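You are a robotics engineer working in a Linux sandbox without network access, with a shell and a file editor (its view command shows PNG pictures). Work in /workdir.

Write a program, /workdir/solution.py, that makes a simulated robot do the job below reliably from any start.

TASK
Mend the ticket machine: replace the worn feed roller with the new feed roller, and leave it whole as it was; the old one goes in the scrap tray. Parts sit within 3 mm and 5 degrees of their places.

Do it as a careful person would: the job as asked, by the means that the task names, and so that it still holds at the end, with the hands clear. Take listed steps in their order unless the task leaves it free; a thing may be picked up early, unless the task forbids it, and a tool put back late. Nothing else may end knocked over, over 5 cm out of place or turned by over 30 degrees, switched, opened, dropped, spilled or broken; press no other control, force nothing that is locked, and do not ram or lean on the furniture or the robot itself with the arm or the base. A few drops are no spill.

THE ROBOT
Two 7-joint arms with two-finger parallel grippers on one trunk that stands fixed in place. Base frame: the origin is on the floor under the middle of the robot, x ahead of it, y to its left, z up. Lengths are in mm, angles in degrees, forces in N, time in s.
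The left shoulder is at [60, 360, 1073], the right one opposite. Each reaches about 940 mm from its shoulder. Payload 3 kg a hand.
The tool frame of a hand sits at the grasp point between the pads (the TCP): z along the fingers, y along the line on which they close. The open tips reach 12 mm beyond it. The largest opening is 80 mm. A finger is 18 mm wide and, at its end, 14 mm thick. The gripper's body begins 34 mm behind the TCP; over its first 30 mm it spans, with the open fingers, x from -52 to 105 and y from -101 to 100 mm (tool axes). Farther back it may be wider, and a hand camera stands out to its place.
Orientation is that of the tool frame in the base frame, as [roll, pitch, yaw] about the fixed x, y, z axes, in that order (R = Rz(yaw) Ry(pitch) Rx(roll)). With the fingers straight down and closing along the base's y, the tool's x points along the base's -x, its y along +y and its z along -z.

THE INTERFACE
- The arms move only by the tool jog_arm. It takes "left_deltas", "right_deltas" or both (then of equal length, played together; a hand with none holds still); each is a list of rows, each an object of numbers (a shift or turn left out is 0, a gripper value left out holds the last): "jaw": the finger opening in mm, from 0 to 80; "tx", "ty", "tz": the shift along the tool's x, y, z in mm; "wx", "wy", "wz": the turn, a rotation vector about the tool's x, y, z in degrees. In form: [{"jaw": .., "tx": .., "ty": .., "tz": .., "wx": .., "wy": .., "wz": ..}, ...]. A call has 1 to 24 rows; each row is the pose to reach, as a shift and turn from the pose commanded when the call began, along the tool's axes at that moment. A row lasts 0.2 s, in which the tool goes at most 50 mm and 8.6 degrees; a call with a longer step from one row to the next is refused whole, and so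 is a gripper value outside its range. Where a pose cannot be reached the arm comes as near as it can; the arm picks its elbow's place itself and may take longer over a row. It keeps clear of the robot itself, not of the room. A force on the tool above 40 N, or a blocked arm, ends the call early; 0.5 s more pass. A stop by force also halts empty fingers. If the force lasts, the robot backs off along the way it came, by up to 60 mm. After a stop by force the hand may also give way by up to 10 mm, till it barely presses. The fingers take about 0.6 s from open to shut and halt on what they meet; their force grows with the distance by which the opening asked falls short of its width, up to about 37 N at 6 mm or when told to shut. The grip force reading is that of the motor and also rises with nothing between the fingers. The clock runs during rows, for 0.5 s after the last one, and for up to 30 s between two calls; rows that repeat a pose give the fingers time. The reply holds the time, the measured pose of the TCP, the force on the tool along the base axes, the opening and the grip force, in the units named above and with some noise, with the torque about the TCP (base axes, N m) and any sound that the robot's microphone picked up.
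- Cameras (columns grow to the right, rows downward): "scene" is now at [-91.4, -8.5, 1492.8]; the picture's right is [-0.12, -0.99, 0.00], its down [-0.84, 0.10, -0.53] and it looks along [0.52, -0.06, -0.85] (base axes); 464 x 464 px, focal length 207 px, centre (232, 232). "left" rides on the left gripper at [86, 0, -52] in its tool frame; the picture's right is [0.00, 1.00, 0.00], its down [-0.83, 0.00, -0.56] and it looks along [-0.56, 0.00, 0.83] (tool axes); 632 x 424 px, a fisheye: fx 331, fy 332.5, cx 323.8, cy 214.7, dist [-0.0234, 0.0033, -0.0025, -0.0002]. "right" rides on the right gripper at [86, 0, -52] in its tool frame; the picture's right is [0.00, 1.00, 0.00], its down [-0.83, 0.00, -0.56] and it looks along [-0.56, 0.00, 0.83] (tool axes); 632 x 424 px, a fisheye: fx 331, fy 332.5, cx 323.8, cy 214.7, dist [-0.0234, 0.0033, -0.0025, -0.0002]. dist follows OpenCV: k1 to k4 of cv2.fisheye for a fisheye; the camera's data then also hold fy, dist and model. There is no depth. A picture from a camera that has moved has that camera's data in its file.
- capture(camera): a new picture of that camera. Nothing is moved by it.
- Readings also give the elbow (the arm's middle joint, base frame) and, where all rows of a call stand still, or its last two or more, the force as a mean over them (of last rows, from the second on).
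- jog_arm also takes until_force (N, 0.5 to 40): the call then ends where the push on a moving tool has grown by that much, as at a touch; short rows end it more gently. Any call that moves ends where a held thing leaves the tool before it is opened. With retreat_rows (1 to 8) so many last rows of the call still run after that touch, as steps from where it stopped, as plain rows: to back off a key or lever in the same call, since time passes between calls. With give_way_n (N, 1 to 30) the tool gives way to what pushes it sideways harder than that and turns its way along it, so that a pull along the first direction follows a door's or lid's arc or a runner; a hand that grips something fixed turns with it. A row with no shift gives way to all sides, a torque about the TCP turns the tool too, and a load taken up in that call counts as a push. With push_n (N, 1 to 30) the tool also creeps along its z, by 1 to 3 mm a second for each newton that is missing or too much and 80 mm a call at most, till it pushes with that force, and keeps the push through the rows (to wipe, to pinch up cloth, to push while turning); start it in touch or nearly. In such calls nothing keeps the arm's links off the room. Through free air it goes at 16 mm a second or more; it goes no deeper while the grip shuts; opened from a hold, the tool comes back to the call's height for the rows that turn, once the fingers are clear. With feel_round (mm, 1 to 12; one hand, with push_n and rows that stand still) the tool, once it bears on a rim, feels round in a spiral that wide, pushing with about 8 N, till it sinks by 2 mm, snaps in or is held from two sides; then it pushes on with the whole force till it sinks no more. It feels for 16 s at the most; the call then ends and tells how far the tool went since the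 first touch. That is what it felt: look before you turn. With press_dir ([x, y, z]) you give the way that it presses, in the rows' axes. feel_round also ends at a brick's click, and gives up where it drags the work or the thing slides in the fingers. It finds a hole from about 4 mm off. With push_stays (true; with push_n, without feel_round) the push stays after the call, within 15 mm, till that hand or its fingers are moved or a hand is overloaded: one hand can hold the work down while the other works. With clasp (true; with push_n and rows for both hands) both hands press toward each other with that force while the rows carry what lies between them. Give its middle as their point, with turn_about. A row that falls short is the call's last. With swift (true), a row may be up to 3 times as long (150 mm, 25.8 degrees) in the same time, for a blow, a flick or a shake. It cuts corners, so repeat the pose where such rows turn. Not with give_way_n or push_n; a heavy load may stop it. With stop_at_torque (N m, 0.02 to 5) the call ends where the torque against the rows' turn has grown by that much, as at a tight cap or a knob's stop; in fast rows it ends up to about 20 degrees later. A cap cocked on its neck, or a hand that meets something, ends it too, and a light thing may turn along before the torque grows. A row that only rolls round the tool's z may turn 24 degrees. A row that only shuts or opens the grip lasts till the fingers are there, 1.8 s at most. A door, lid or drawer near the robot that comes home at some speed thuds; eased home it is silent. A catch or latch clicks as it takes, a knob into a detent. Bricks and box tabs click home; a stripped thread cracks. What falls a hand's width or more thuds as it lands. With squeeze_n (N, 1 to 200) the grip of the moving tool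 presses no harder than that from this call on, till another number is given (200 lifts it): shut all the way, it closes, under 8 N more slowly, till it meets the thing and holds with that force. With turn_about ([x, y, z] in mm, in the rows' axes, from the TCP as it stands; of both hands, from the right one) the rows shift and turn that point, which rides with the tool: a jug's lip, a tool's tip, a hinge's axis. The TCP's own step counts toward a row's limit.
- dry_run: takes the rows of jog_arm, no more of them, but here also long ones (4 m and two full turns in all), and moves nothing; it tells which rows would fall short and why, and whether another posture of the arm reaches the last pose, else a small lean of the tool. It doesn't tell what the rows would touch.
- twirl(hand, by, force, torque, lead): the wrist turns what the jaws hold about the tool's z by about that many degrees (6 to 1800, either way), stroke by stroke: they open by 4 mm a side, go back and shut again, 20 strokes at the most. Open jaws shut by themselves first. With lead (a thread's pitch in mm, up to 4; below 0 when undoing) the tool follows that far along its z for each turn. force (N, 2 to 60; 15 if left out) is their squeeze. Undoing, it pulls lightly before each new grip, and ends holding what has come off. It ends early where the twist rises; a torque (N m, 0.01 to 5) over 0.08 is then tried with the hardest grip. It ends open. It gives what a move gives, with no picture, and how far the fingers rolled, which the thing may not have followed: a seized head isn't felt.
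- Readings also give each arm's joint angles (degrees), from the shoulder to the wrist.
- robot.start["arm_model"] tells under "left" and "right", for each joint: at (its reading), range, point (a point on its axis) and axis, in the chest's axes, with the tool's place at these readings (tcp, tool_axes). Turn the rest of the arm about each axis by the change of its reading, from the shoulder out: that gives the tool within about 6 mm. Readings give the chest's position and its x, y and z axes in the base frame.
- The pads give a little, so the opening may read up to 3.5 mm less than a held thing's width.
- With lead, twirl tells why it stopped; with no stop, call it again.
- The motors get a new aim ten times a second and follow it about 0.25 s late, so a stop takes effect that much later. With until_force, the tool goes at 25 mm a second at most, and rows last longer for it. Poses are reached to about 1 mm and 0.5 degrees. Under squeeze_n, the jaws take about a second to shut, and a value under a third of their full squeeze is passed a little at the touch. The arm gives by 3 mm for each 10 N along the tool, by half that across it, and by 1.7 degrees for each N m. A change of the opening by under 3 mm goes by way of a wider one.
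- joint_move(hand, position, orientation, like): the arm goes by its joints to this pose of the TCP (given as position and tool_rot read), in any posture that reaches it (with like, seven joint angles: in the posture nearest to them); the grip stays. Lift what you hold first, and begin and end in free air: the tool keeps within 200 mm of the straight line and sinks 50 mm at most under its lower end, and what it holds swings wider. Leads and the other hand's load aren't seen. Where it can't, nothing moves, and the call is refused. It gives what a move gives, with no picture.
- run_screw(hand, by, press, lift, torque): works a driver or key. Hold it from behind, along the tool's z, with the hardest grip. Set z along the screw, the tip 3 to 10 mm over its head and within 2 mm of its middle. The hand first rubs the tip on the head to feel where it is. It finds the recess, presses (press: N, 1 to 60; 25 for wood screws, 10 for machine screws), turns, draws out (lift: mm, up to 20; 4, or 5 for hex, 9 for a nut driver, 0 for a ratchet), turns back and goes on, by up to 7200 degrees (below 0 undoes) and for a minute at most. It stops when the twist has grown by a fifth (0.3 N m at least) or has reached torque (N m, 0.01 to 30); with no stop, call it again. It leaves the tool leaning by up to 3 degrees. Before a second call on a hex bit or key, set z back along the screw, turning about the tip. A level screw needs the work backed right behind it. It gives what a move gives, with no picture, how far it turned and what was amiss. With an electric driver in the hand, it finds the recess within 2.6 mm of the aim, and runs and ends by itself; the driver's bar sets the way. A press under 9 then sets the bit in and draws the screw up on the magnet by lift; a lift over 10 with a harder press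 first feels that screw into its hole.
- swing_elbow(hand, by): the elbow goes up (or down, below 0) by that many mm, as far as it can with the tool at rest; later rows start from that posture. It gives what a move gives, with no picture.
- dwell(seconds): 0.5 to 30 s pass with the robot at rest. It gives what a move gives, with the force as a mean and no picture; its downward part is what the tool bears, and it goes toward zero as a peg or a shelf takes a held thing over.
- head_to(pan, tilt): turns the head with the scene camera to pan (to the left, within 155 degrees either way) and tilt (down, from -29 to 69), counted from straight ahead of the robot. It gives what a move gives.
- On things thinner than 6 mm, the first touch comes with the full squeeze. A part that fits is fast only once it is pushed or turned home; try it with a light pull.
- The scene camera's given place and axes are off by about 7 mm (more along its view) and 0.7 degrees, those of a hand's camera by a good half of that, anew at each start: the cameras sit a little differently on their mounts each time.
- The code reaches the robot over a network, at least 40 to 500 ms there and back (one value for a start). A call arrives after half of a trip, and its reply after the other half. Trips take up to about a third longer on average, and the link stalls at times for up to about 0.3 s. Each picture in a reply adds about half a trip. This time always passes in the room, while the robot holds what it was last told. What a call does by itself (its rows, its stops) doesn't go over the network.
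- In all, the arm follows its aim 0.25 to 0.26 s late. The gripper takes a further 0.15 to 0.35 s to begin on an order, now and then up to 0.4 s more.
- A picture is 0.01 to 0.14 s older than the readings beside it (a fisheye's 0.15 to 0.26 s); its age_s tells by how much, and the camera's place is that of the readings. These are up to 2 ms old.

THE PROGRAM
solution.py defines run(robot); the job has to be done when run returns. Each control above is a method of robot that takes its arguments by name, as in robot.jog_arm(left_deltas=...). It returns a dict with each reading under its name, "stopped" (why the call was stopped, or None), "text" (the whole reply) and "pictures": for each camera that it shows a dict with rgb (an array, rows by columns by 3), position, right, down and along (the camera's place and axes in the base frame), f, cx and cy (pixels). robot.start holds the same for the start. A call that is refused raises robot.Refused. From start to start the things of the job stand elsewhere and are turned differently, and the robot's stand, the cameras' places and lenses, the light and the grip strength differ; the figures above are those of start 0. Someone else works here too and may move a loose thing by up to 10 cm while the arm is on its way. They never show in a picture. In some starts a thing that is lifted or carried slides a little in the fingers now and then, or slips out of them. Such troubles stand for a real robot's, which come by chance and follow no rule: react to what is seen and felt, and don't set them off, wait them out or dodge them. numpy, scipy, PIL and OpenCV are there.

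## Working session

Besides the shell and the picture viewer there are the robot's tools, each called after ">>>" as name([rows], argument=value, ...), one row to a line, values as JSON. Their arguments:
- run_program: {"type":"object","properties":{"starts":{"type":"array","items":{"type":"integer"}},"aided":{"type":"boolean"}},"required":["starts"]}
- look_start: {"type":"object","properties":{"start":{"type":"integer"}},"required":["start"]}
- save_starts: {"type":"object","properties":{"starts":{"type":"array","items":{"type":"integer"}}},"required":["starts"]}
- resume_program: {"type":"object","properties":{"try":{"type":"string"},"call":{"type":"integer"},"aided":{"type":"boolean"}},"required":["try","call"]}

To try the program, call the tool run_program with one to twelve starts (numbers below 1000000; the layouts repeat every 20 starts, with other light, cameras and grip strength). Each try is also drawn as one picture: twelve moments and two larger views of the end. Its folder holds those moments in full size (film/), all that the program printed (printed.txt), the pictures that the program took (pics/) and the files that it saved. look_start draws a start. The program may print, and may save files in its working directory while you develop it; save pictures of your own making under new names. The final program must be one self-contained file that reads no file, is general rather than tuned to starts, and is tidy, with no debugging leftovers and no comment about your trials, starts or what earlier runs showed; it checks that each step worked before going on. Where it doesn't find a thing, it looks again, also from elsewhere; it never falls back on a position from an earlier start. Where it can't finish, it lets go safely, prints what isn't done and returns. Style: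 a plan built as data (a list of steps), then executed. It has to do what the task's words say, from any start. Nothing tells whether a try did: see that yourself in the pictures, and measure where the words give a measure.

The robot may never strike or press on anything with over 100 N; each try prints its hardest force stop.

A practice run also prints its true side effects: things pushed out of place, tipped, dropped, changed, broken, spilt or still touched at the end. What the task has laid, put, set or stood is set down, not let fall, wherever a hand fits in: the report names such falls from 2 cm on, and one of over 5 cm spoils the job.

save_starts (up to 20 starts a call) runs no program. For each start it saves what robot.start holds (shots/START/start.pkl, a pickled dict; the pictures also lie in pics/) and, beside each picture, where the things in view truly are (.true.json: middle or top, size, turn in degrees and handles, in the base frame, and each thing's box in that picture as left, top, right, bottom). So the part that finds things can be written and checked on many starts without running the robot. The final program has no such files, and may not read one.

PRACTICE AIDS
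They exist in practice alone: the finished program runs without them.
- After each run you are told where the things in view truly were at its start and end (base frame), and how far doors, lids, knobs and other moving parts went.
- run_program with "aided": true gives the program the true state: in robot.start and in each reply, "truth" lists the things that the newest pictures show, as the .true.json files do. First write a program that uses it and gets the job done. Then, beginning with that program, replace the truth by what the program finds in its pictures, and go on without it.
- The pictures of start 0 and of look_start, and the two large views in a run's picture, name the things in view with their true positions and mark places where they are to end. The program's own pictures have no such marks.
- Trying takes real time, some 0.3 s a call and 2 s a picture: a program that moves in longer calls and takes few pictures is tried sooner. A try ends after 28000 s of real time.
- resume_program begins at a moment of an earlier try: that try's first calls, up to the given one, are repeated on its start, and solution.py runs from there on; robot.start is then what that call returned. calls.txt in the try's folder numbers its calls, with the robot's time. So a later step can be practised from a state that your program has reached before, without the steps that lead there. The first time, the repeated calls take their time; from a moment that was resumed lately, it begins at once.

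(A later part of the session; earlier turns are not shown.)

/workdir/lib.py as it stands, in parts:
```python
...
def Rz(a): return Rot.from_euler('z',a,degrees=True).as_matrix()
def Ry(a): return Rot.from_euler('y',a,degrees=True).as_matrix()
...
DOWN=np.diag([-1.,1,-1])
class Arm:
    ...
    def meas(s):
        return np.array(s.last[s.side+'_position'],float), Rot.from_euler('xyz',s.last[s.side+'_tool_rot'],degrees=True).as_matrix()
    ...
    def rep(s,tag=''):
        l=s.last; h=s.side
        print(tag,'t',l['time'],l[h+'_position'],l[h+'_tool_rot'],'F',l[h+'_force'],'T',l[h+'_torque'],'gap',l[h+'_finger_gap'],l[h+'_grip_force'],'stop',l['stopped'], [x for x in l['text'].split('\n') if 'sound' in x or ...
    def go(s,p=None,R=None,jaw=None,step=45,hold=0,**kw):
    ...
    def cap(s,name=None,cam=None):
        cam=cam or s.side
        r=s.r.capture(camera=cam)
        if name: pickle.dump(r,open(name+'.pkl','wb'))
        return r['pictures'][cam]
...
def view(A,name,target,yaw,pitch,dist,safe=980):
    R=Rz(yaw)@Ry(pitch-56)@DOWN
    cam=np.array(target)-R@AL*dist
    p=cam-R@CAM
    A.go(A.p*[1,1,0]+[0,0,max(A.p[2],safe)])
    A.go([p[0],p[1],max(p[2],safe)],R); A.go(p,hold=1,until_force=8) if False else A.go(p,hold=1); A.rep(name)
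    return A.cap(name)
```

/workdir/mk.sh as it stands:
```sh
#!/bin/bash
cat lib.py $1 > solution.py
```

View /workdir/a.png

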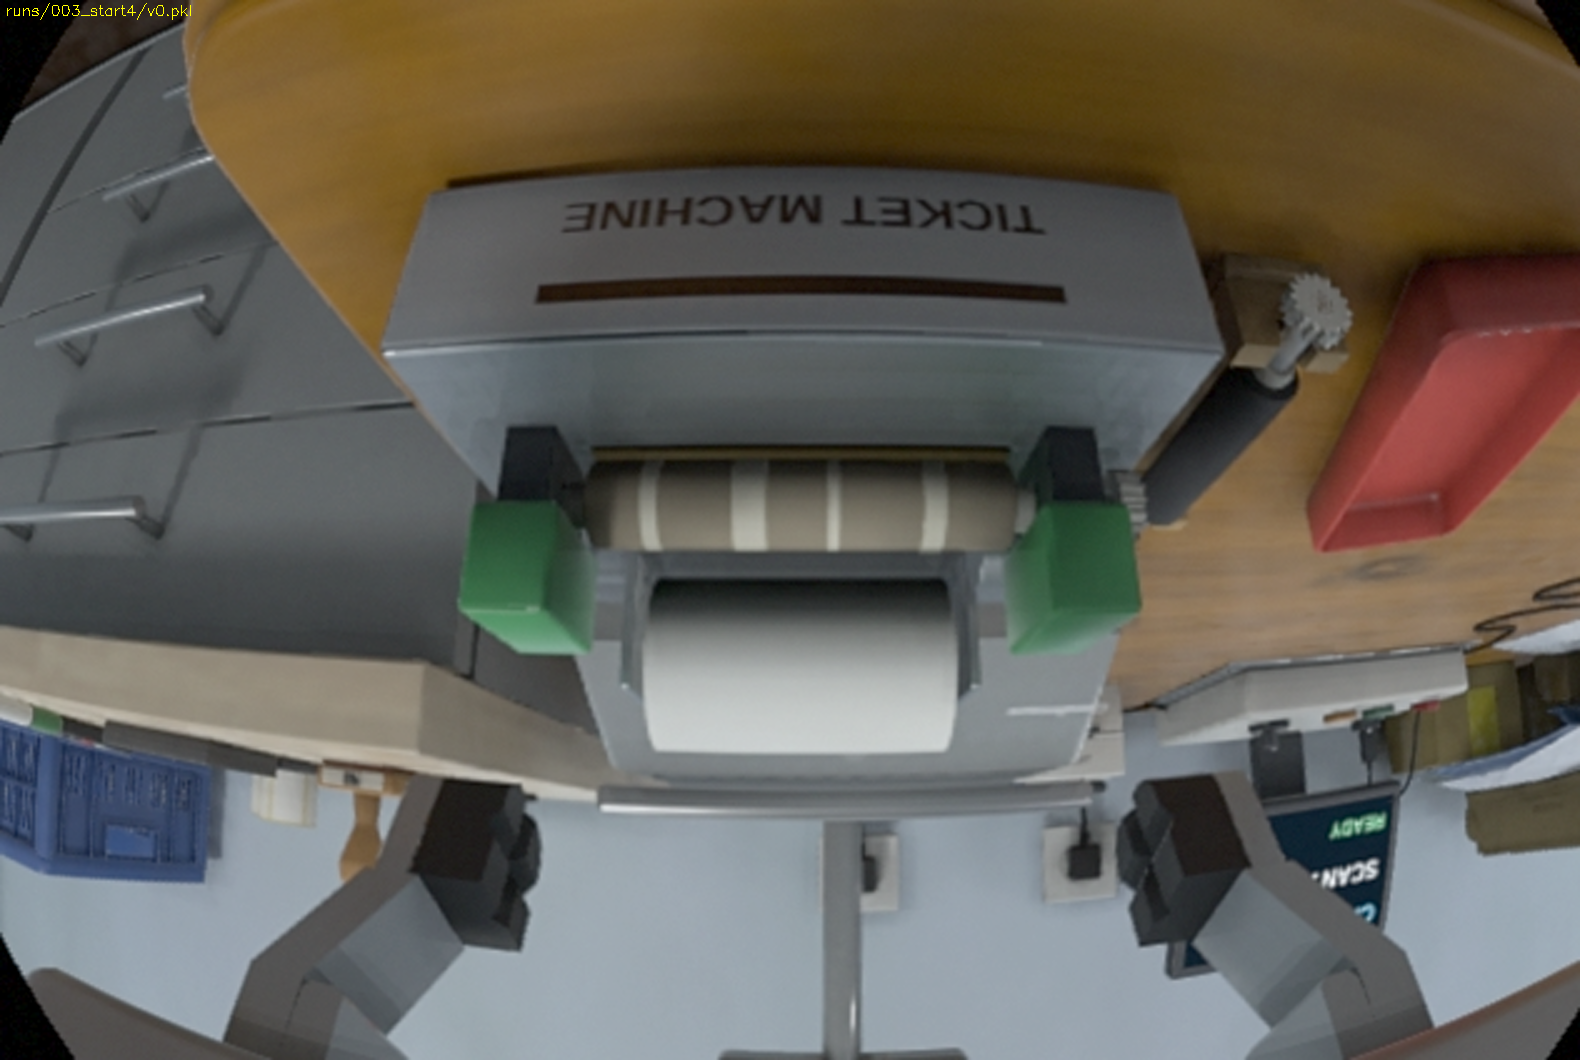

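View /workdir/b.png

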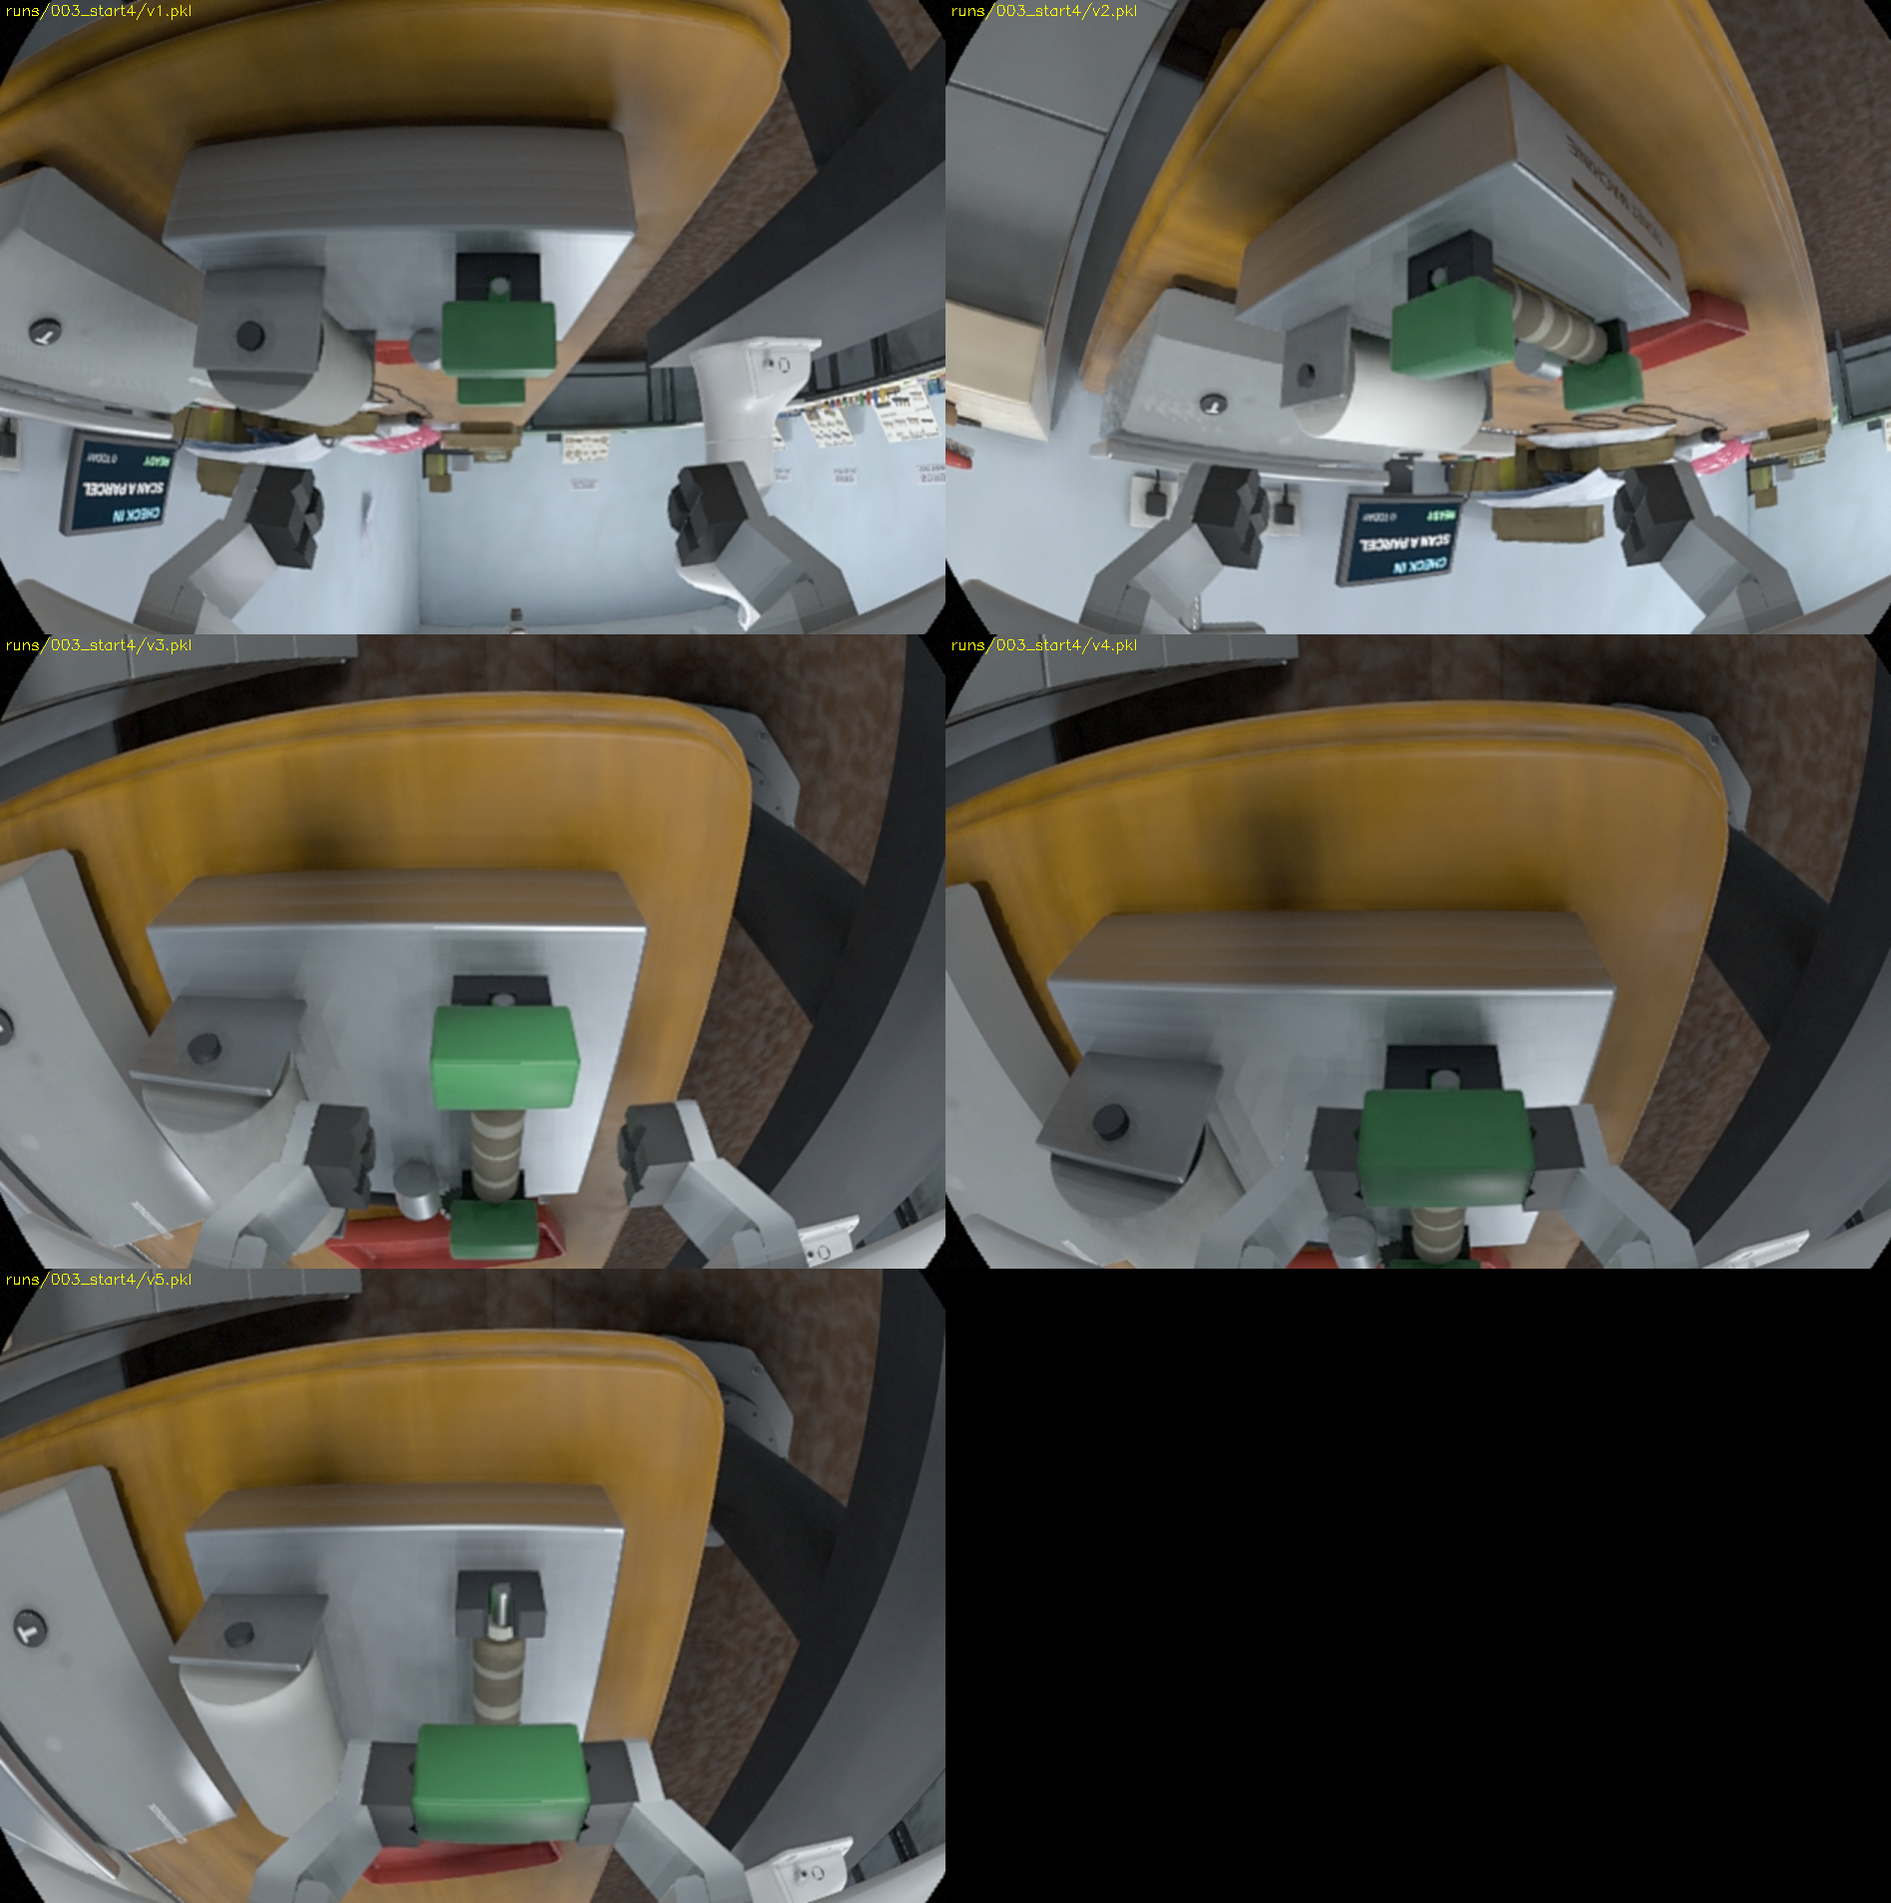

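```bash
cd /workdir; cat > e3.py <<'E'
def run(robot):
    L=Arm(robot,'left'); A=Arm(robot,'right')
    y=-2
    A.go(A.p+[0,0,0]); 
    p0=A.p.copy()
    A.go([430,-200,1000]); 
    R=Rz(90)@Ry(-85)@DOWN
    A.go([430,-100,1080],R,hold=1); A.rep()
    c=A.meas()[0]
    view(L,'u0',c+[0,10,0],-90,10,150,safe=1140)
    view(L,'u1',c+[0,10,0],-65,10,140,safe=1140)
    L.go([430,300,1140]); L.go([400,350,1140],DOWN)
    A.go([430,-200,1000],Rz(88)@DOWN)
    post=np.array([427,-200,840])
    view(A,'u2',post,88,15,150)
    view(A,'u3',post,88,85,130)
    view(A,'u4',post,-2,85,130)
    view(A,'u5',post,-2,20,130)
E
./mk.sh e3.py
```

```text
(no output)
```

>>> resume_program(try="runs/003_start4", call=36, aided=true)

```text
start 4: the program ran to its end; ended at 104 s after 30 calls; force stops 0; side effects: kiosk clip1 is still touched; picture: runs/004_start4/film.png
truly, at the start (base frame, mm): ticket machine middle [464.0, -152.0, 824.0], turned -92.0 degrees; new feed roller middle [462.0, -46.0, 799.0], turned -90.0 degrees; bearing clip middle [431.0, -101.0, 846.0], turned -92.0 degrees; bearing clip middle [427.0, -200.0, 846.0], turned -92.0 degrees; worn feed roller middle [428.0, -145.0, 831.0], turned -2.0 degrees; kiosk scrap top [467.0, 45.0, 784.0], turned -71.0 degrees; rubber stamp middle [710.0, -410.0, 909.0], turned -80.0 degrees; parcel scale tare button middle [626.0, -200.0, 844.0], slid to -0.0 (shut 0.0, open 2.0); scrap tray middle [467.0, 45.0, 791.0], turned -71.0 degrees; ink pad middle [730.0, -550.0, 878.0], turned -90.0 degrees; parcel scale middle [745.0, -140.0, 970.0], turned -90.0 degrees; marker pen middle [650.0, -720.0, 879.0], turned -20.0 degrees
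truly, at the end (base frame, mm): ticket machine middle [464.0, -152.0, 824.0], turned -92.0 degrees; new feed roller middle [462.0, -46.0, 799.0], turned -90.0 degrees; bearing clip middle [431.0, -101.0, 846.0], turned -92.0 degrees; bearing clip middle [403.0, -201.0, 887.0], turned 178.0 degrees; worn feed roller middle [429.0, -145.0, 831.0], turned -2.0 degrees; kiosk scrap top [467.0, 45.0, 784.0], turned -71.0 degrees; parcel scale tare button middle [626.0, -200.0, 844.0], slid to -0.0 (shut 0.0, open 2.0); scrap tray middle [467.0, 45.0, 791.0], turned -71.0 degrees; parcel scale middle [745.0, -140.0, 970.0], turned -90.0 degrees; rubber stamp middle [710.0, -410.0, 909.0], turned -80.0 degrees
truly, parts that move: parcel scale tare button slides from 0 (shut) to 2 (open) mm: -0 at the start, -0 to -0 on the way, -0 at the end
 t 59.3 [428.0, -99.6, 1079.3] [-178.8, 85.2, -88.8] F [0.6, -1.1, 0.1] T [0.02, -0.04, -0.02] gap 32.6 38.0 stop None []
u0 t 65.2 [424.3, -40.5, 1131.3] [-179.9, 46.1, 90.2] F [0.9, -0.6, 0.6] T [-0.02, -0.01, 0.02] gap 80.1 0.0 stop None []
u1 t 69.8 [407.8, -51.8, 1131.4] [-179.8, 46.1, 115.2] F [0.8, 0.3, 0.0] T [0.0, 0.01, -0.02] gap 80.1 0.1 stop None []
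u2 t 84.1 [424.8, -247.1, 896.6] [179.8, 41.0, -92.0] F [0.3, 0.9, 0.0] T [0.01, 0.0, 0.02] gap 32.6 37.9 stop None []
u3 t 90.4 [428.2, -160.1, 883.8] [-180.0, -28.7, -91.9] F [-0.4, -0.1, -0.9] T [0.01, 0.03, -0.01] gap 32.6 38.0 stop None []
u4 t 97.5 [462.7, -203.4, 882.3] [179.9, -28.9, 178.2] F [-0.2, -0.4, -0.1] T [0.01, 0.01, 0.01] gap 32.6 37.8 stop None []
u5 t 103.7 [401.8, -201.1, 891.4] [180.0, 36.0, 178.0] F [-0.6, -0.2, 0.1] T [0.03, -0.02, 0.0] gap 32.6 38.0 stop None []
```

```bash
cd /workdir; cat > crop.py <<'E'
import sys,cv2,numpy as np,pickle
def load(f):
    if f.endswith('.pkl'):
        r=pickle.load(open(f,'rb')); r=r.get('pictures',{'a':r}); return list(r.values())[0]['rgb'][:,:,::-1]
    return cv2.imread(f)
out,cols,sc,half=sys.argv[1],int(sys.argv[2]),float(sys.argv[3]),int(sys.argv[4])
ims=[]
for a in sys.argv[5:]:
    f,*c=a.split(':'); x,y=(map(int,c) if c else (324,215))
    im=cv2.copyMakeBorder(load(f),half,half,half,half,0)[y:y+2*half,x:x+2*half]; im=(255*(im/255.)**0.6).astype(np.uint8)
    im=cv2.resize(im,None,fx=sc,fy=sc,interpolation=cv2.INTER_CUBIC)
    cv2.putText(im,f[-28:],(5,15),0,0.5,(0,255,255),1); ims.append(im)
while len(ims)%cols: ims.append(ims[0]*0)
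cv2.imwrite(out,np.vstack([np.hstack(ims[i:i+cols]) for i in range(0,len(ims),cols)]))
E
D=runs/004_start4; python3 crop.py a.png 3 4 80 $D/u{0,1,2,3,4,5}.pkl
```

```text
(no output)
```

View /workdir/a.png

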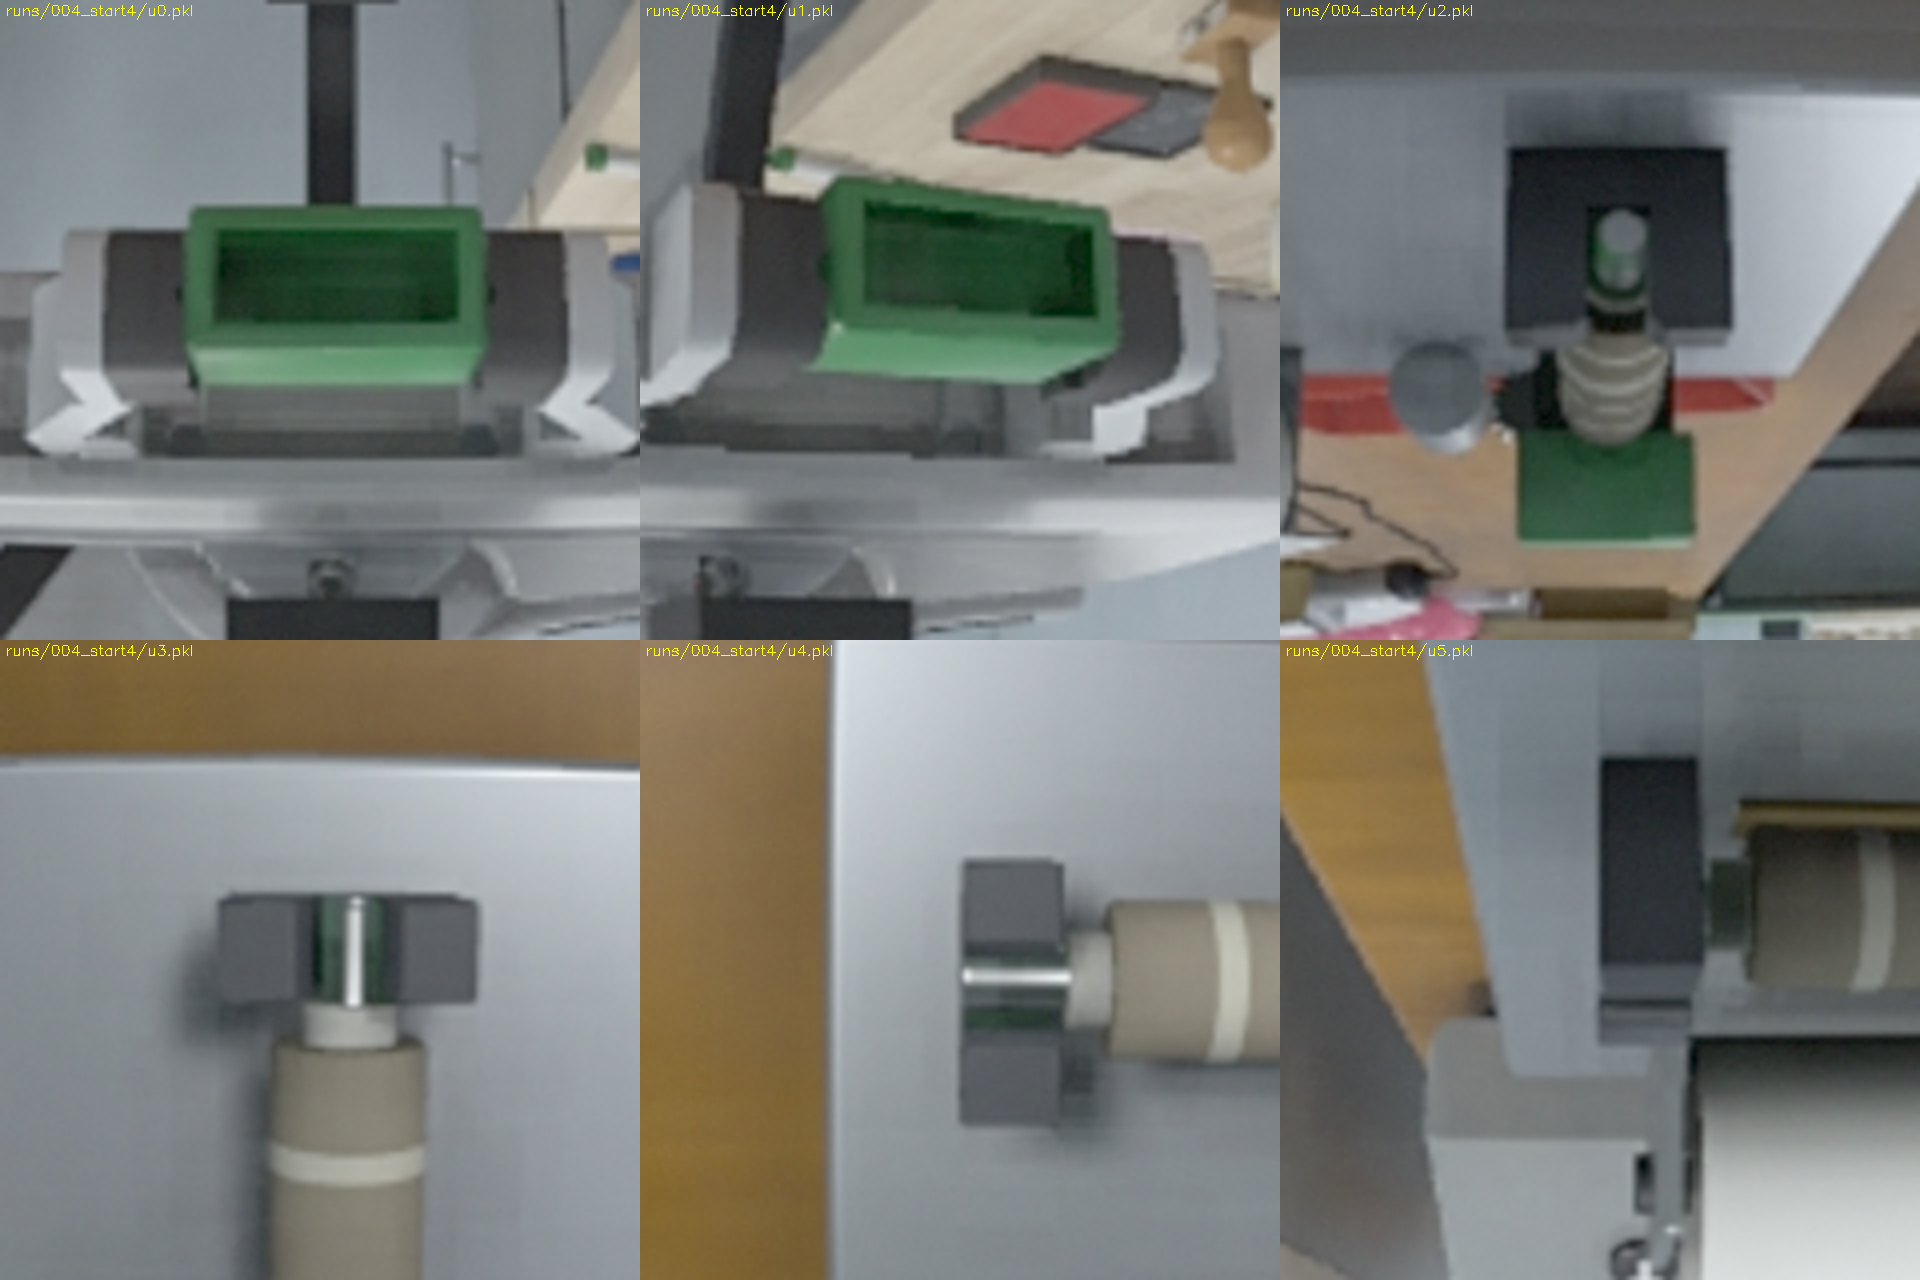

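```bash
cd /workdir; cat > e4.py <<'E'
def run(robot):
    L=Arm(robot,'left'); A=Arm(robot,'right')
    L.go([400,350,1140])
    A.go([430,-150,1080],Rz(90)@DOWN,jaw=30,hold=2); A.rep()
    c=A.meas()[0]+[0,0,40]
    view(L,'g0',c,-90,5,280,safe=1200)
    A.go(R=DOWN,hold=2); A.rep()
    L.cap('g1')
    L.go(L.p+[0,60,0])
    A.go(R=Rz(180)@DOWN,hold=2); A.rep()
    A.go(R=Rz(90)@DOWN,hold=2)
    A.go([430,-100,1100],R=Rz(90)@Ry(-85)@DOWN,hold=2); A.rep()
    L.cap('g2')
    A.go(R=Rz(90)@Ry(-85)@DOWN@Rz(-90),hold=2); A.rep()
    L.cap('g3')
E
./mk.sh e4.py
```

```text
(no output)
```

>>> run_program(starts=[4], aided=true)

```text
start 4: the program ran to its end; ended at 39 s after 16 calls; force stops 0; side effects: none; picture: runs/005_start4/film.png
truly, at the start (base frame, mm): ticket machine middle [464.0, -152.0, 824.0], turned -92.0 degrees; new feed roller middle [462.0, -46.0, 799.0], turned -90.0 degrees; bearing clip middle [431.0, -101.0, 846.0], turned -92.0 degrees; bearing clip middle [427.0, -200.0, 846.0], turned -92.0 degrees; worn feed roller middle [428.0, -145.0, 831.0], turned -2.0 degrees; kiosk scrap top [467.0, 45.0, 784.0], turned -71.0 degrees; rubber stamp middle [710.0, -410.0, 909.0], turned -80.0 degrees; parcel scale tare button middle [626.0, -200.0, 844.0], slid to -0.0 (shut 0.0, open 2.0); scrap tray middle [467.0, 45.0, 791.0], turned -71.0 degrees; ink pad middle [730.0, -550.0, 878.0], turned -90.0 degrees; parcel scale middle [745.0, -140.0, 970.0], turned -90.0 degrees; marker pen middle [650.0, -720.0, 879.0], turned -20.0 degrees
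truly, at the end (base frame, mm): ticket machine middle [464.0, -152.0, 824.0], turned -92.0 degrees; new feed roller middle [462.0, -46.0, 799.0], turned -90.0 degrees; bearing clip middle [431.0, -101.0, 846.0], turned -92.0 degrees; bearing clip middle [427.0, -200.0, 846.0], turned -92.0 degrees; worn feed roller middle [428.0, -145.0, 831.0], turned -2.0 degrees; kiosk scrap top [467.0, 45.0, 784.0], turned -71.0 degrees; parcel scale tare button middle [626.0, -200.0, 844.0], slid to -0.0 (shut 0.0, open 2.0); scrap tray middle [467.0, 45.0, 791.0], turned -71.0 degrees; parcel scale middle [745.0, -140.0, 970.0], turned -90.0 degrees
truly, parts that move: parcel scale tare button slides from 0 (shut) to 2 (open) mm: -0 at the start, -0 to -0 on the way, -0 at the end
 t 5.9 [427.7, -151.5, 1080.3] [-180.0, 0.1, -89.9] F [-0.4, 0.7, -0.6] T [0.01, -0.03, 0.01] gap 29.7 0.2 stop None []
g0 t 11.9 [426.1, 32.6, 1180.7] [179.6, 51.0, 89.6] F [0.3, 0.7, 0.3] T [0.05, 0.0, 0.01] gap 80.1 0.2 stop None []
 t 16.2 [429.7, -149.8, 1079.8] [180.0, 0.1, -180.0] F [0.1, 0.4, 0.8] T [-0.01, -0.02, -0.01] gap 29.7 0.0 stop None []
 t 25.3 [429.0, -150.3, 1079.4] [179.9, -0.2, -0.2] F [0.1, 0.7, 0.5] T [0.02, 0.03, 0.0] gap 29.7 0.1 stop None []
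 t 32.3 [429.3, -99.6, 1099.7] [-180.0, 84.9, -90.1] F [1.0, 0.3, 0.0] T [-0.01, 0.02, -0.01] gap 29.7 0.0 stop None []
 t 38.4 [429.8, -99.6, 1099.2] [-94.9, -0.1, 0.1] F [-0.8, 0.5, 0.2] T [-0.02, 0.02, -0.01] gap 29.7 0.0 stop None []
```

```bash
cd /workdir; D=runs/005_start4; python3 mont.py a.png 2 1.5 $D/g{0,1,2,3}.pkl
```

```text
(no output)
```

View /workdir/a.png

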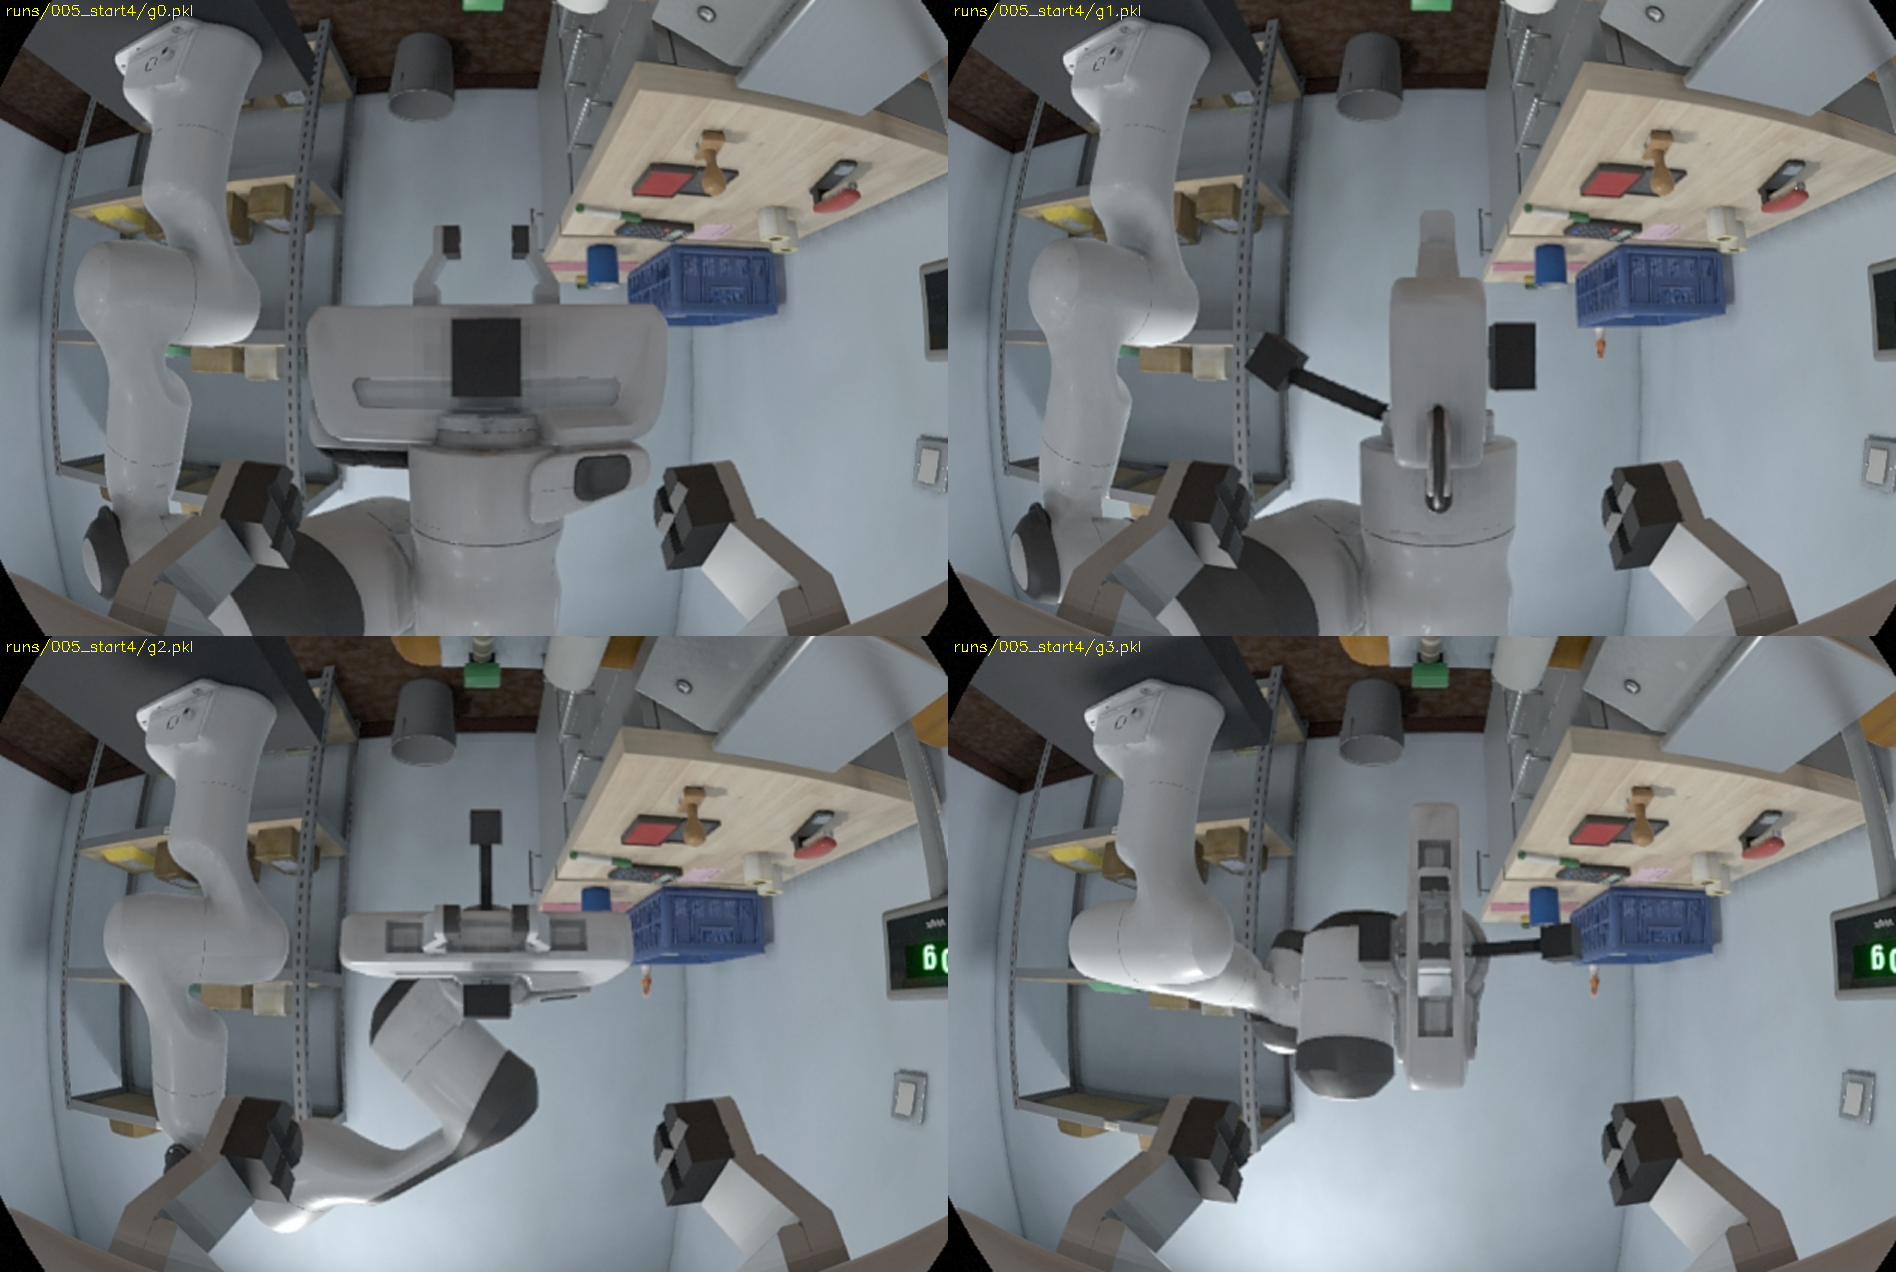

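```bash
cd /workdir; cat > vis.py <<'E'
import numpy as np, cv2, pickle
from scipy.spatial.transform import Rotation as Rot
from scipy.ndimage import map_coordinates, gaussian_filter1d
from scipy.optimize import least_squares

def pose(p=(0,0,0),R=None):
    T=np.eye(4); T[:3,3]=p
    if R is not None: T[:3,:3]=R
    return T
def turn(axis,deg): return pose(R=Rot.from_euler(axis,deg,degrees=True).as_matrix())
def nudge(v): return pose(v[:3],Rot.from_rotvec(v[3:6],degrees=True).as_matrix())
def apply(T,P): return np.asarray(P,float)@T[:3,:3].T+T[:3,3]
inv=np.linalg.inv
def unit(v): return v/np.maximum(np.linalg.norm(v,axis=-1,keepdims=True),1e-9)

class View:
    def __init__(s,reply,cam):
        p=reply['pictures'][cam]; s.pic=p; s.rgb=p['rgb'].astype(np.float32)
        A=np.array([p['right'],p['down'],p['along']],float).T
        s.given=pose(p['position'],Rot.from_matrix(A).as_matrix())
        s.f=np.array([p['f'],p.get('fy',p['f'])]); s.c=np.array([p['cx'],p['cy']]); s.dist=p.get('dist')
        s.mount=np.eye(4)
        if cam!='scene' and cam+'_position' in reply:
            s.tool=pose(reply[cam+'_position'],Rot.from_euler('xyz',reply[cam+'_tool_rot'],degrees=True).as_matrix()); s.gap=reply[cam+'_finger_gap']
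    @property
    def T(s): return s.given@s.mount
    def pix(s,Q):
        if s.dist is None: return Q[...,:2]/np.maximum(Q[...,2:],1e-6)*s.f+s.c
        r=np.maximum(np.hypot(Q[...,0],Q[...,1]),1e-9); th=np.arctan2(r,Q[...,2]); t2=th*th; k=s.dist
        return Q[...,:2]*(th*(1+t2*(k[0]+t2*(k[1]+t2*(k[2]+t2*k[3]))))/r)[...,None]*s.f+s.c
    def project(s,P): return s.pix(apply(inv(s.T),P))
    def rays(s,uv):
        q=(np.asarray(uv,float).reshape(-1,2)-s.c)/s.f
        if s.dist is not None: q=cv2.fisheye.undistortPoints(q[None],np.eye(3),np.array(s.dist,float))[0]
        return unit(np.c_[q,np.ones(len(q))])@s.T[:3,:3].T
    def on_level(s,uv,z):
        d=s.rays(uv); o=s.T[:3,3]
        return o+d*((z-o[2])/d[:,2:])
def load(f,cam=None):
    r=pickle.load(open(f,'rb')); return View(r,cam or list(r['pictures'])[0])
E
cat > t1.py <<'E'
from vis import *
import glob
for f in sorted(glob.glob('runs/00[234]_start4/*.pkl')):
    v=load(f); X=inv(v.tool)@v.given
    print(f,X[:3,3].round(2),Rot.from_matrix(X[:3,:3]).as_rotvec(degrees=True).round(2),v.f,v.c,v.pic['age_s'])
r=pickle.load(open(f,'rb')); print(r.keys())
for i in range(20):
    r=pickle.load(open(f'shots/{i}/start.pkl','rb')); v=View(r,'left'); X=inv(v.tool)@v.given
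    print(i,X[:3,3].round(2),Rot.from_matrix(X[:3,:3]).as_rotvec(degrees=True).round(2),v.f,v.c,v.dist,v.rgb.shape,r['pictures']['scene']['f'])
E
python3 t1.py
```

```text
Traceback (most recent call last):
  File "/workdir/t1.py", line 4, in <module>
    v=load(f); X=inv(v.tool)@v.given
                     ^^^^^^
AttributeError: 'View' object has no attribute 'tool'
```

```bash
cd /workdir; python3 -c "
import pickle
r=pickle.load(open('runs/002_start4/v0.pkl','rb')); print(r.keys()); print(r['text']); print({k:v for k,v in r['pictures']['right'].items() if k!='rgb'}); print(r['truth'])"
sed -i 's/v=load(f); X=.*/v=load(f); continue/' t1.py; python3 t1.py
```

```text
dict_keys(['stopped', 'text', 'taken', 'truth', 'pictures'])
taken
{'position': array([ 427.2, -143.7, 1029.5]), 'right': array([3.500e-02, 9.994e-01, 8.000e-04]), 'down': array([ 0.9994, -0.035 ,  0.0023]), 'along': array([ 2.3e-03,  7.0e-04, -1.0e+00]), 'f': 331.0, 'cx': 323.8, 'cy': 214.7, 'fy': 332.5, 'dist': array([-0.0234,  0.0033, -0.0025, -0.0002]), 'model': 'fisheye', 'age_s': 0.232}
[{'name': 'ticket machine', 'centre': [464.0, -152.0, 824.0], 'size': [140.0, 150.0, 89.0], 'yaw': -92.0, 'tilt': 0, 'foot_top_z': [780.0, 869.0]}, {'name': 'new feed roller', 'centre': [462.0, -46.0, 799.0], 'size': [17.0, 17.0, 120.0], 'yaw': -90.0, 'tilt': 90, 'foot_top_z': [788.0, 809.0]}, {'name': 'bearing clip', 'centre': [431.0, -101.0, 846.0], 'size': [17.0, 33.0, 20.0], 'yaw': -92.0, 'tilt': 0, 'foot_top_z': [836.0, 856.0]}, {'name': 'bearing clip', 'centre': [427.0, -200.0, 846.0], 'size': [17.0, 33.0, 20.0], 'yaw': -92.0, 'tilt': 0, 'foot_top_z': [836.0, 856.0]}, {'name': 'worn feed roller', 'centre': [428.0, -145.0, 831.0], 'size': [17.0, 17.0, 120.0], 'yaw': -2.0, 'tilt': 90, 'foot_top_z': [821.0, 841.0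]}, {'name': 'kiosk scrap', 'top': [467.0, 45.0, 784.0], 'size': [60.0, 154.0], 'yaw': -71.0}, {'name': 'parcel scale tare button', 'centre': [626.0, -200.0, 844.0], 'handles': [[626.0, -200.0, 846.0]], 'moves': 'slides', 'axis': [0.51, 0.0, -0.86], 'now': -0.0, 'shut_open': [0.0, 2.0]}, {'name': 'scrap tray', 'centre': [467.0, 45.0, 791.0], 'size': [66.0, 160.0, 22.0], 'yaw': -71.0, 'tilt': 0, 'foot_top_z': [780.0, 802.0]}, {'name': 'parcel scale', 'centre': [745.0, -140.0, 970.0], 'size': [240.0, 310.0, 380.0], 'yaw': -90.0, 'tilt': 0, 'foot_top_z': [780.0, 1160.0]}, {'name': 'rubber stamp', 'centre': [710.0, -410.0, 909.0], 'size': [62.0, 32.0, 78.0], 'yaw': -80.0, 'tilt': 0, 'foot_top_z': [870.0, 948.0], 'handles': [[710.0, -410.0, 931.0]]}]
dict_keys(['stopped', 'text', 'taken', 'truth', 'pictures'])
0 [ 86.9   0.1 -52.6] [-26.71 -26.78  87.15] [331.  332.5] [323.8 214.7] [-0.0234  0.0033 -0.0025 -0.0002] (424, 632, 3) 207.1
1 [ 87.   -0.4 -52.8] [-26.86 -26.86  87.13] [331.  332.5] [323.8 214.7] [-0.0234  0.0033 -0.0025 -0.0002] (424, 632, 3) 193.9
2 [ 86.1   0.6 -52.4] [-26.76 -26.72  87.09] [331.  332.5] [323.8 214.7] [-0.0234  0.0033 -0.0025 -0.0002] (424, 632, 3) 190.1
3 [ 86.4   0.7 -52.7] [-26.78 -26.83  87.05] [331.  332.5] [323.8 214.7] [-0.0234  0.0033 -0.0025 -0.0002] (424, 632, 3) 230.4
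4 [ 86.7   0.8 -53.1] [-26.75 -26.84  87.07] [331.  332.5] [323.8 214.7] [-0.0234  0.0033 -0.0025 -0.0002] (424, 632, 3) 189.6
5 [ 86.5   0.5 -52.5] [-26.74 -26.77  87.05] [331.  332.5] [323.8 214.7] [-0.0234  0.0033 -0.0025 -0.0002] (424, 632, 3) 230.8
6 [ 85.9  -0.5 -52.7] [-26.74 -26.78  87.09] [331.  332.5] [323.8 214.7] [-0.0234  0.0033 -0.0025 -0.0002] (424, 632, 3) 199.7
7 [ 86.1  -0.7 -52.7] [-26.78 -26.83  87.15] [331.  332.5] [323.8 214.7] [-0.0234  0.0033 -0.0025 -0.0002] (424, 632, 3) 174.3
8 [ 86.5  -0.6 -52.5] [-26.81 -26.84  87.09] [331.  332.5] [323.8 214.7] [-0.0234  0.0033 -0.0025 -0.0002] (424, 632, 3) 184.8
9 [ 86.8   0.6 -52.7] [-26.78 -26.87  87.09] [331.  332.5] [323.8 214.7] [-0.0234  0.0033 -0.0025 -0.0002] (424, 632, 3) 218.1
10 [ 86.6   0.7 -52.4] [-26.83 -26.79  87.1 ] [331.  332.5] [323.8 214.7] [-0.0234  0.0033 -0.0025 -0.0002] (424, 632, 3) 186.8
11 [ 86.9  -0.3 -52.5] [-26.74 -26.81  87.03] [331.  332.5] [323.8 214.7] [-0.0234  0.0033 -0.0025 -0.0002] (424, 632, 3) 177.9
12 [ 86.4  -0.7 -52.6] [-26.77 -26.72  87.15] [331.  332.5] [323.8 214.7] [-0.0234  0.0033 -0.0025 -0.0002] (424, 632, 3) 199.1
13 [ 87.    0.  -52.4] [-26.69 -26.73  87.12] [331.  332.5] [323.8 214.7] [-0.0234  0.0033 -0.0025 -0.0002] (424, 632, 3) 177.5
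14 [ 86.7   0.6 -52.7] [-26.85 -26.74  87.14] [331.  332.5] [323.8 214.7] [-0.0234  0.0033 -0.0025 -0.0002] (424, 632, 3) 181.7
15 [ 86.    0.4 -52.6] [-26.77 -26.83  86.98] [331.  332.5] [323.8 214.7] [-0.0234  0.0033 -0.0025 -0.0002] (424, 632, 3) 187.1
16 [ 86.3   0.5 -52.4] [-26.85 -26.78  87.12] [331.  332.5] [323.8 214.7] [-0.0234  0.0033 -0.0025 -0.0002] (424, 632, 3) 225.2
17 [ 86.1   0.2 -52.5] [-26.88 -26.92  86.94] [331.  332.5] [323.8 214.7] [-0.0234  0.0033 -0.0025 -0.0002] (424, 632, 3) 183.7
18 [ 86.    0.  -52.6] [-26.85 -26.85  87.04] [331.  332.5] [323.8 214.7] [-0.0234  0.0033 -0.0025 -0.0002] (424, 632, 3) 224.9
19 [ 86.8   0.2 -52.4] [-26.83 -26.7   87.06] [331.  332.5] [323.8 214.7] [-0.0234  0.0033 -0.0025 -0.0002] (424, 632, 3) 223.7
```

```bash
cd /workdir; cat > t1.py <<'E'
from vis import *
import re
def runviews(d):
    out={}
    for l in open(d+'/printed.txt'):
        m=re.match(r'(\w+) t [\d.]+ (\[.*?\]) (\[.*?\]) F.*gap ([\d.]+)',l)
        if m:
            try: v=load(f'{d}/{m[1]}.pkl')
            except FileNotFoundError: continue
            v.tool=pose(eval(m[2]),Rot.from_euler('xyz',eval(m[3]),degrees=True).as_matrix()); v.gap=float(m[4]); v.name=d+'/'+m[1]; out[m[1]]=v
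    return out
if __name__=='__main__':
  for d in ['runs/002_start4','runs/003_start4','runs/004_start4']:
    for k,v in runviews(d).items():
        X=inv(v.tool)@v.given
        print(d,k,X[:3,3].round(2),Rot.from_matrix(X[:3,:3]).as_rotvec(degrees=True).round(2))
  r=pickle.load(open(f'shots/4/start.pkl','rb')); v=View(r,'right'); X=inv(v.tool)@v.given; print(X[:3,3])
E
python3 t1.py
```

```text
runs/002_start4 v0 [ 86.9    1.16 -51.18] [-26.8  -26.83  87.13]
runs/002_start4 v1 [ 87.2    1.25 -51.09] [-26.82 -26.84  87.12]
runs/002_start4 v2 [ 87.17   1.16 -51.75] [-26.84 -26.87  87.07]
runs/002_start4 v3 [ 85.96   1.15 -51.63] [-26.72 -26.82  87.09]
runs/002_start4 v4 [ 88.13  -0.25 -51.88] [-26.81 -26.85  86.99]
runs/002_start4 v5 [ 87.93  -0.41 -51.59] [-26.75 -26.83  87.12]
runs/002_start4 v6 [ 85.45   1.53 -51.67] [-26.73 -26.78  87.11]
runs/002_start4 v7 [ 86.97   0.92 -51.15] [-26.76 -26.88  87.07]
runs/002_start4 v8 [ 87.53  -0.56 -51.87] [-26.82 -26.85  87.1 ]
runs/003_start4 v0 [ 87.02   0.88 -52.37] [-26.76 -26.79  87.04]
runs/003_start4 v1 [ 85.87   0.97 -51.19] [-26.71 -26.71  87.14]
runs/003_start4 v2 [ 86.56   1.57 -51.82] [-26.69 -26.76  87.09]
runs/004_start4 u0 [ 86.25  -0.15 -53.14] [-26.82 -26.88  87.06]
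runs/004_start4 u1 [ 8.628e+01  3.000e-02 -5.288e+01] [-26.78 -26.87  87.05]
runs/004_start4 u2 [ 85.78   0.95 -50.98] [-26.71 -26.78  87.1 ]
runs/004_start4 u3 [ 85.02   0.86 -52.3 ] [-26.73 -26.7   87.05]
runs/004_start4 u4 [ 86.92   1.08 -51.39] [-26.72 -26.83  87.04]
runs/004_start4 u5 [ 87.4    1.06 -52.38] [-26.78 -26.83  87.08]
[ 87.5   1.3 -51.7]
```

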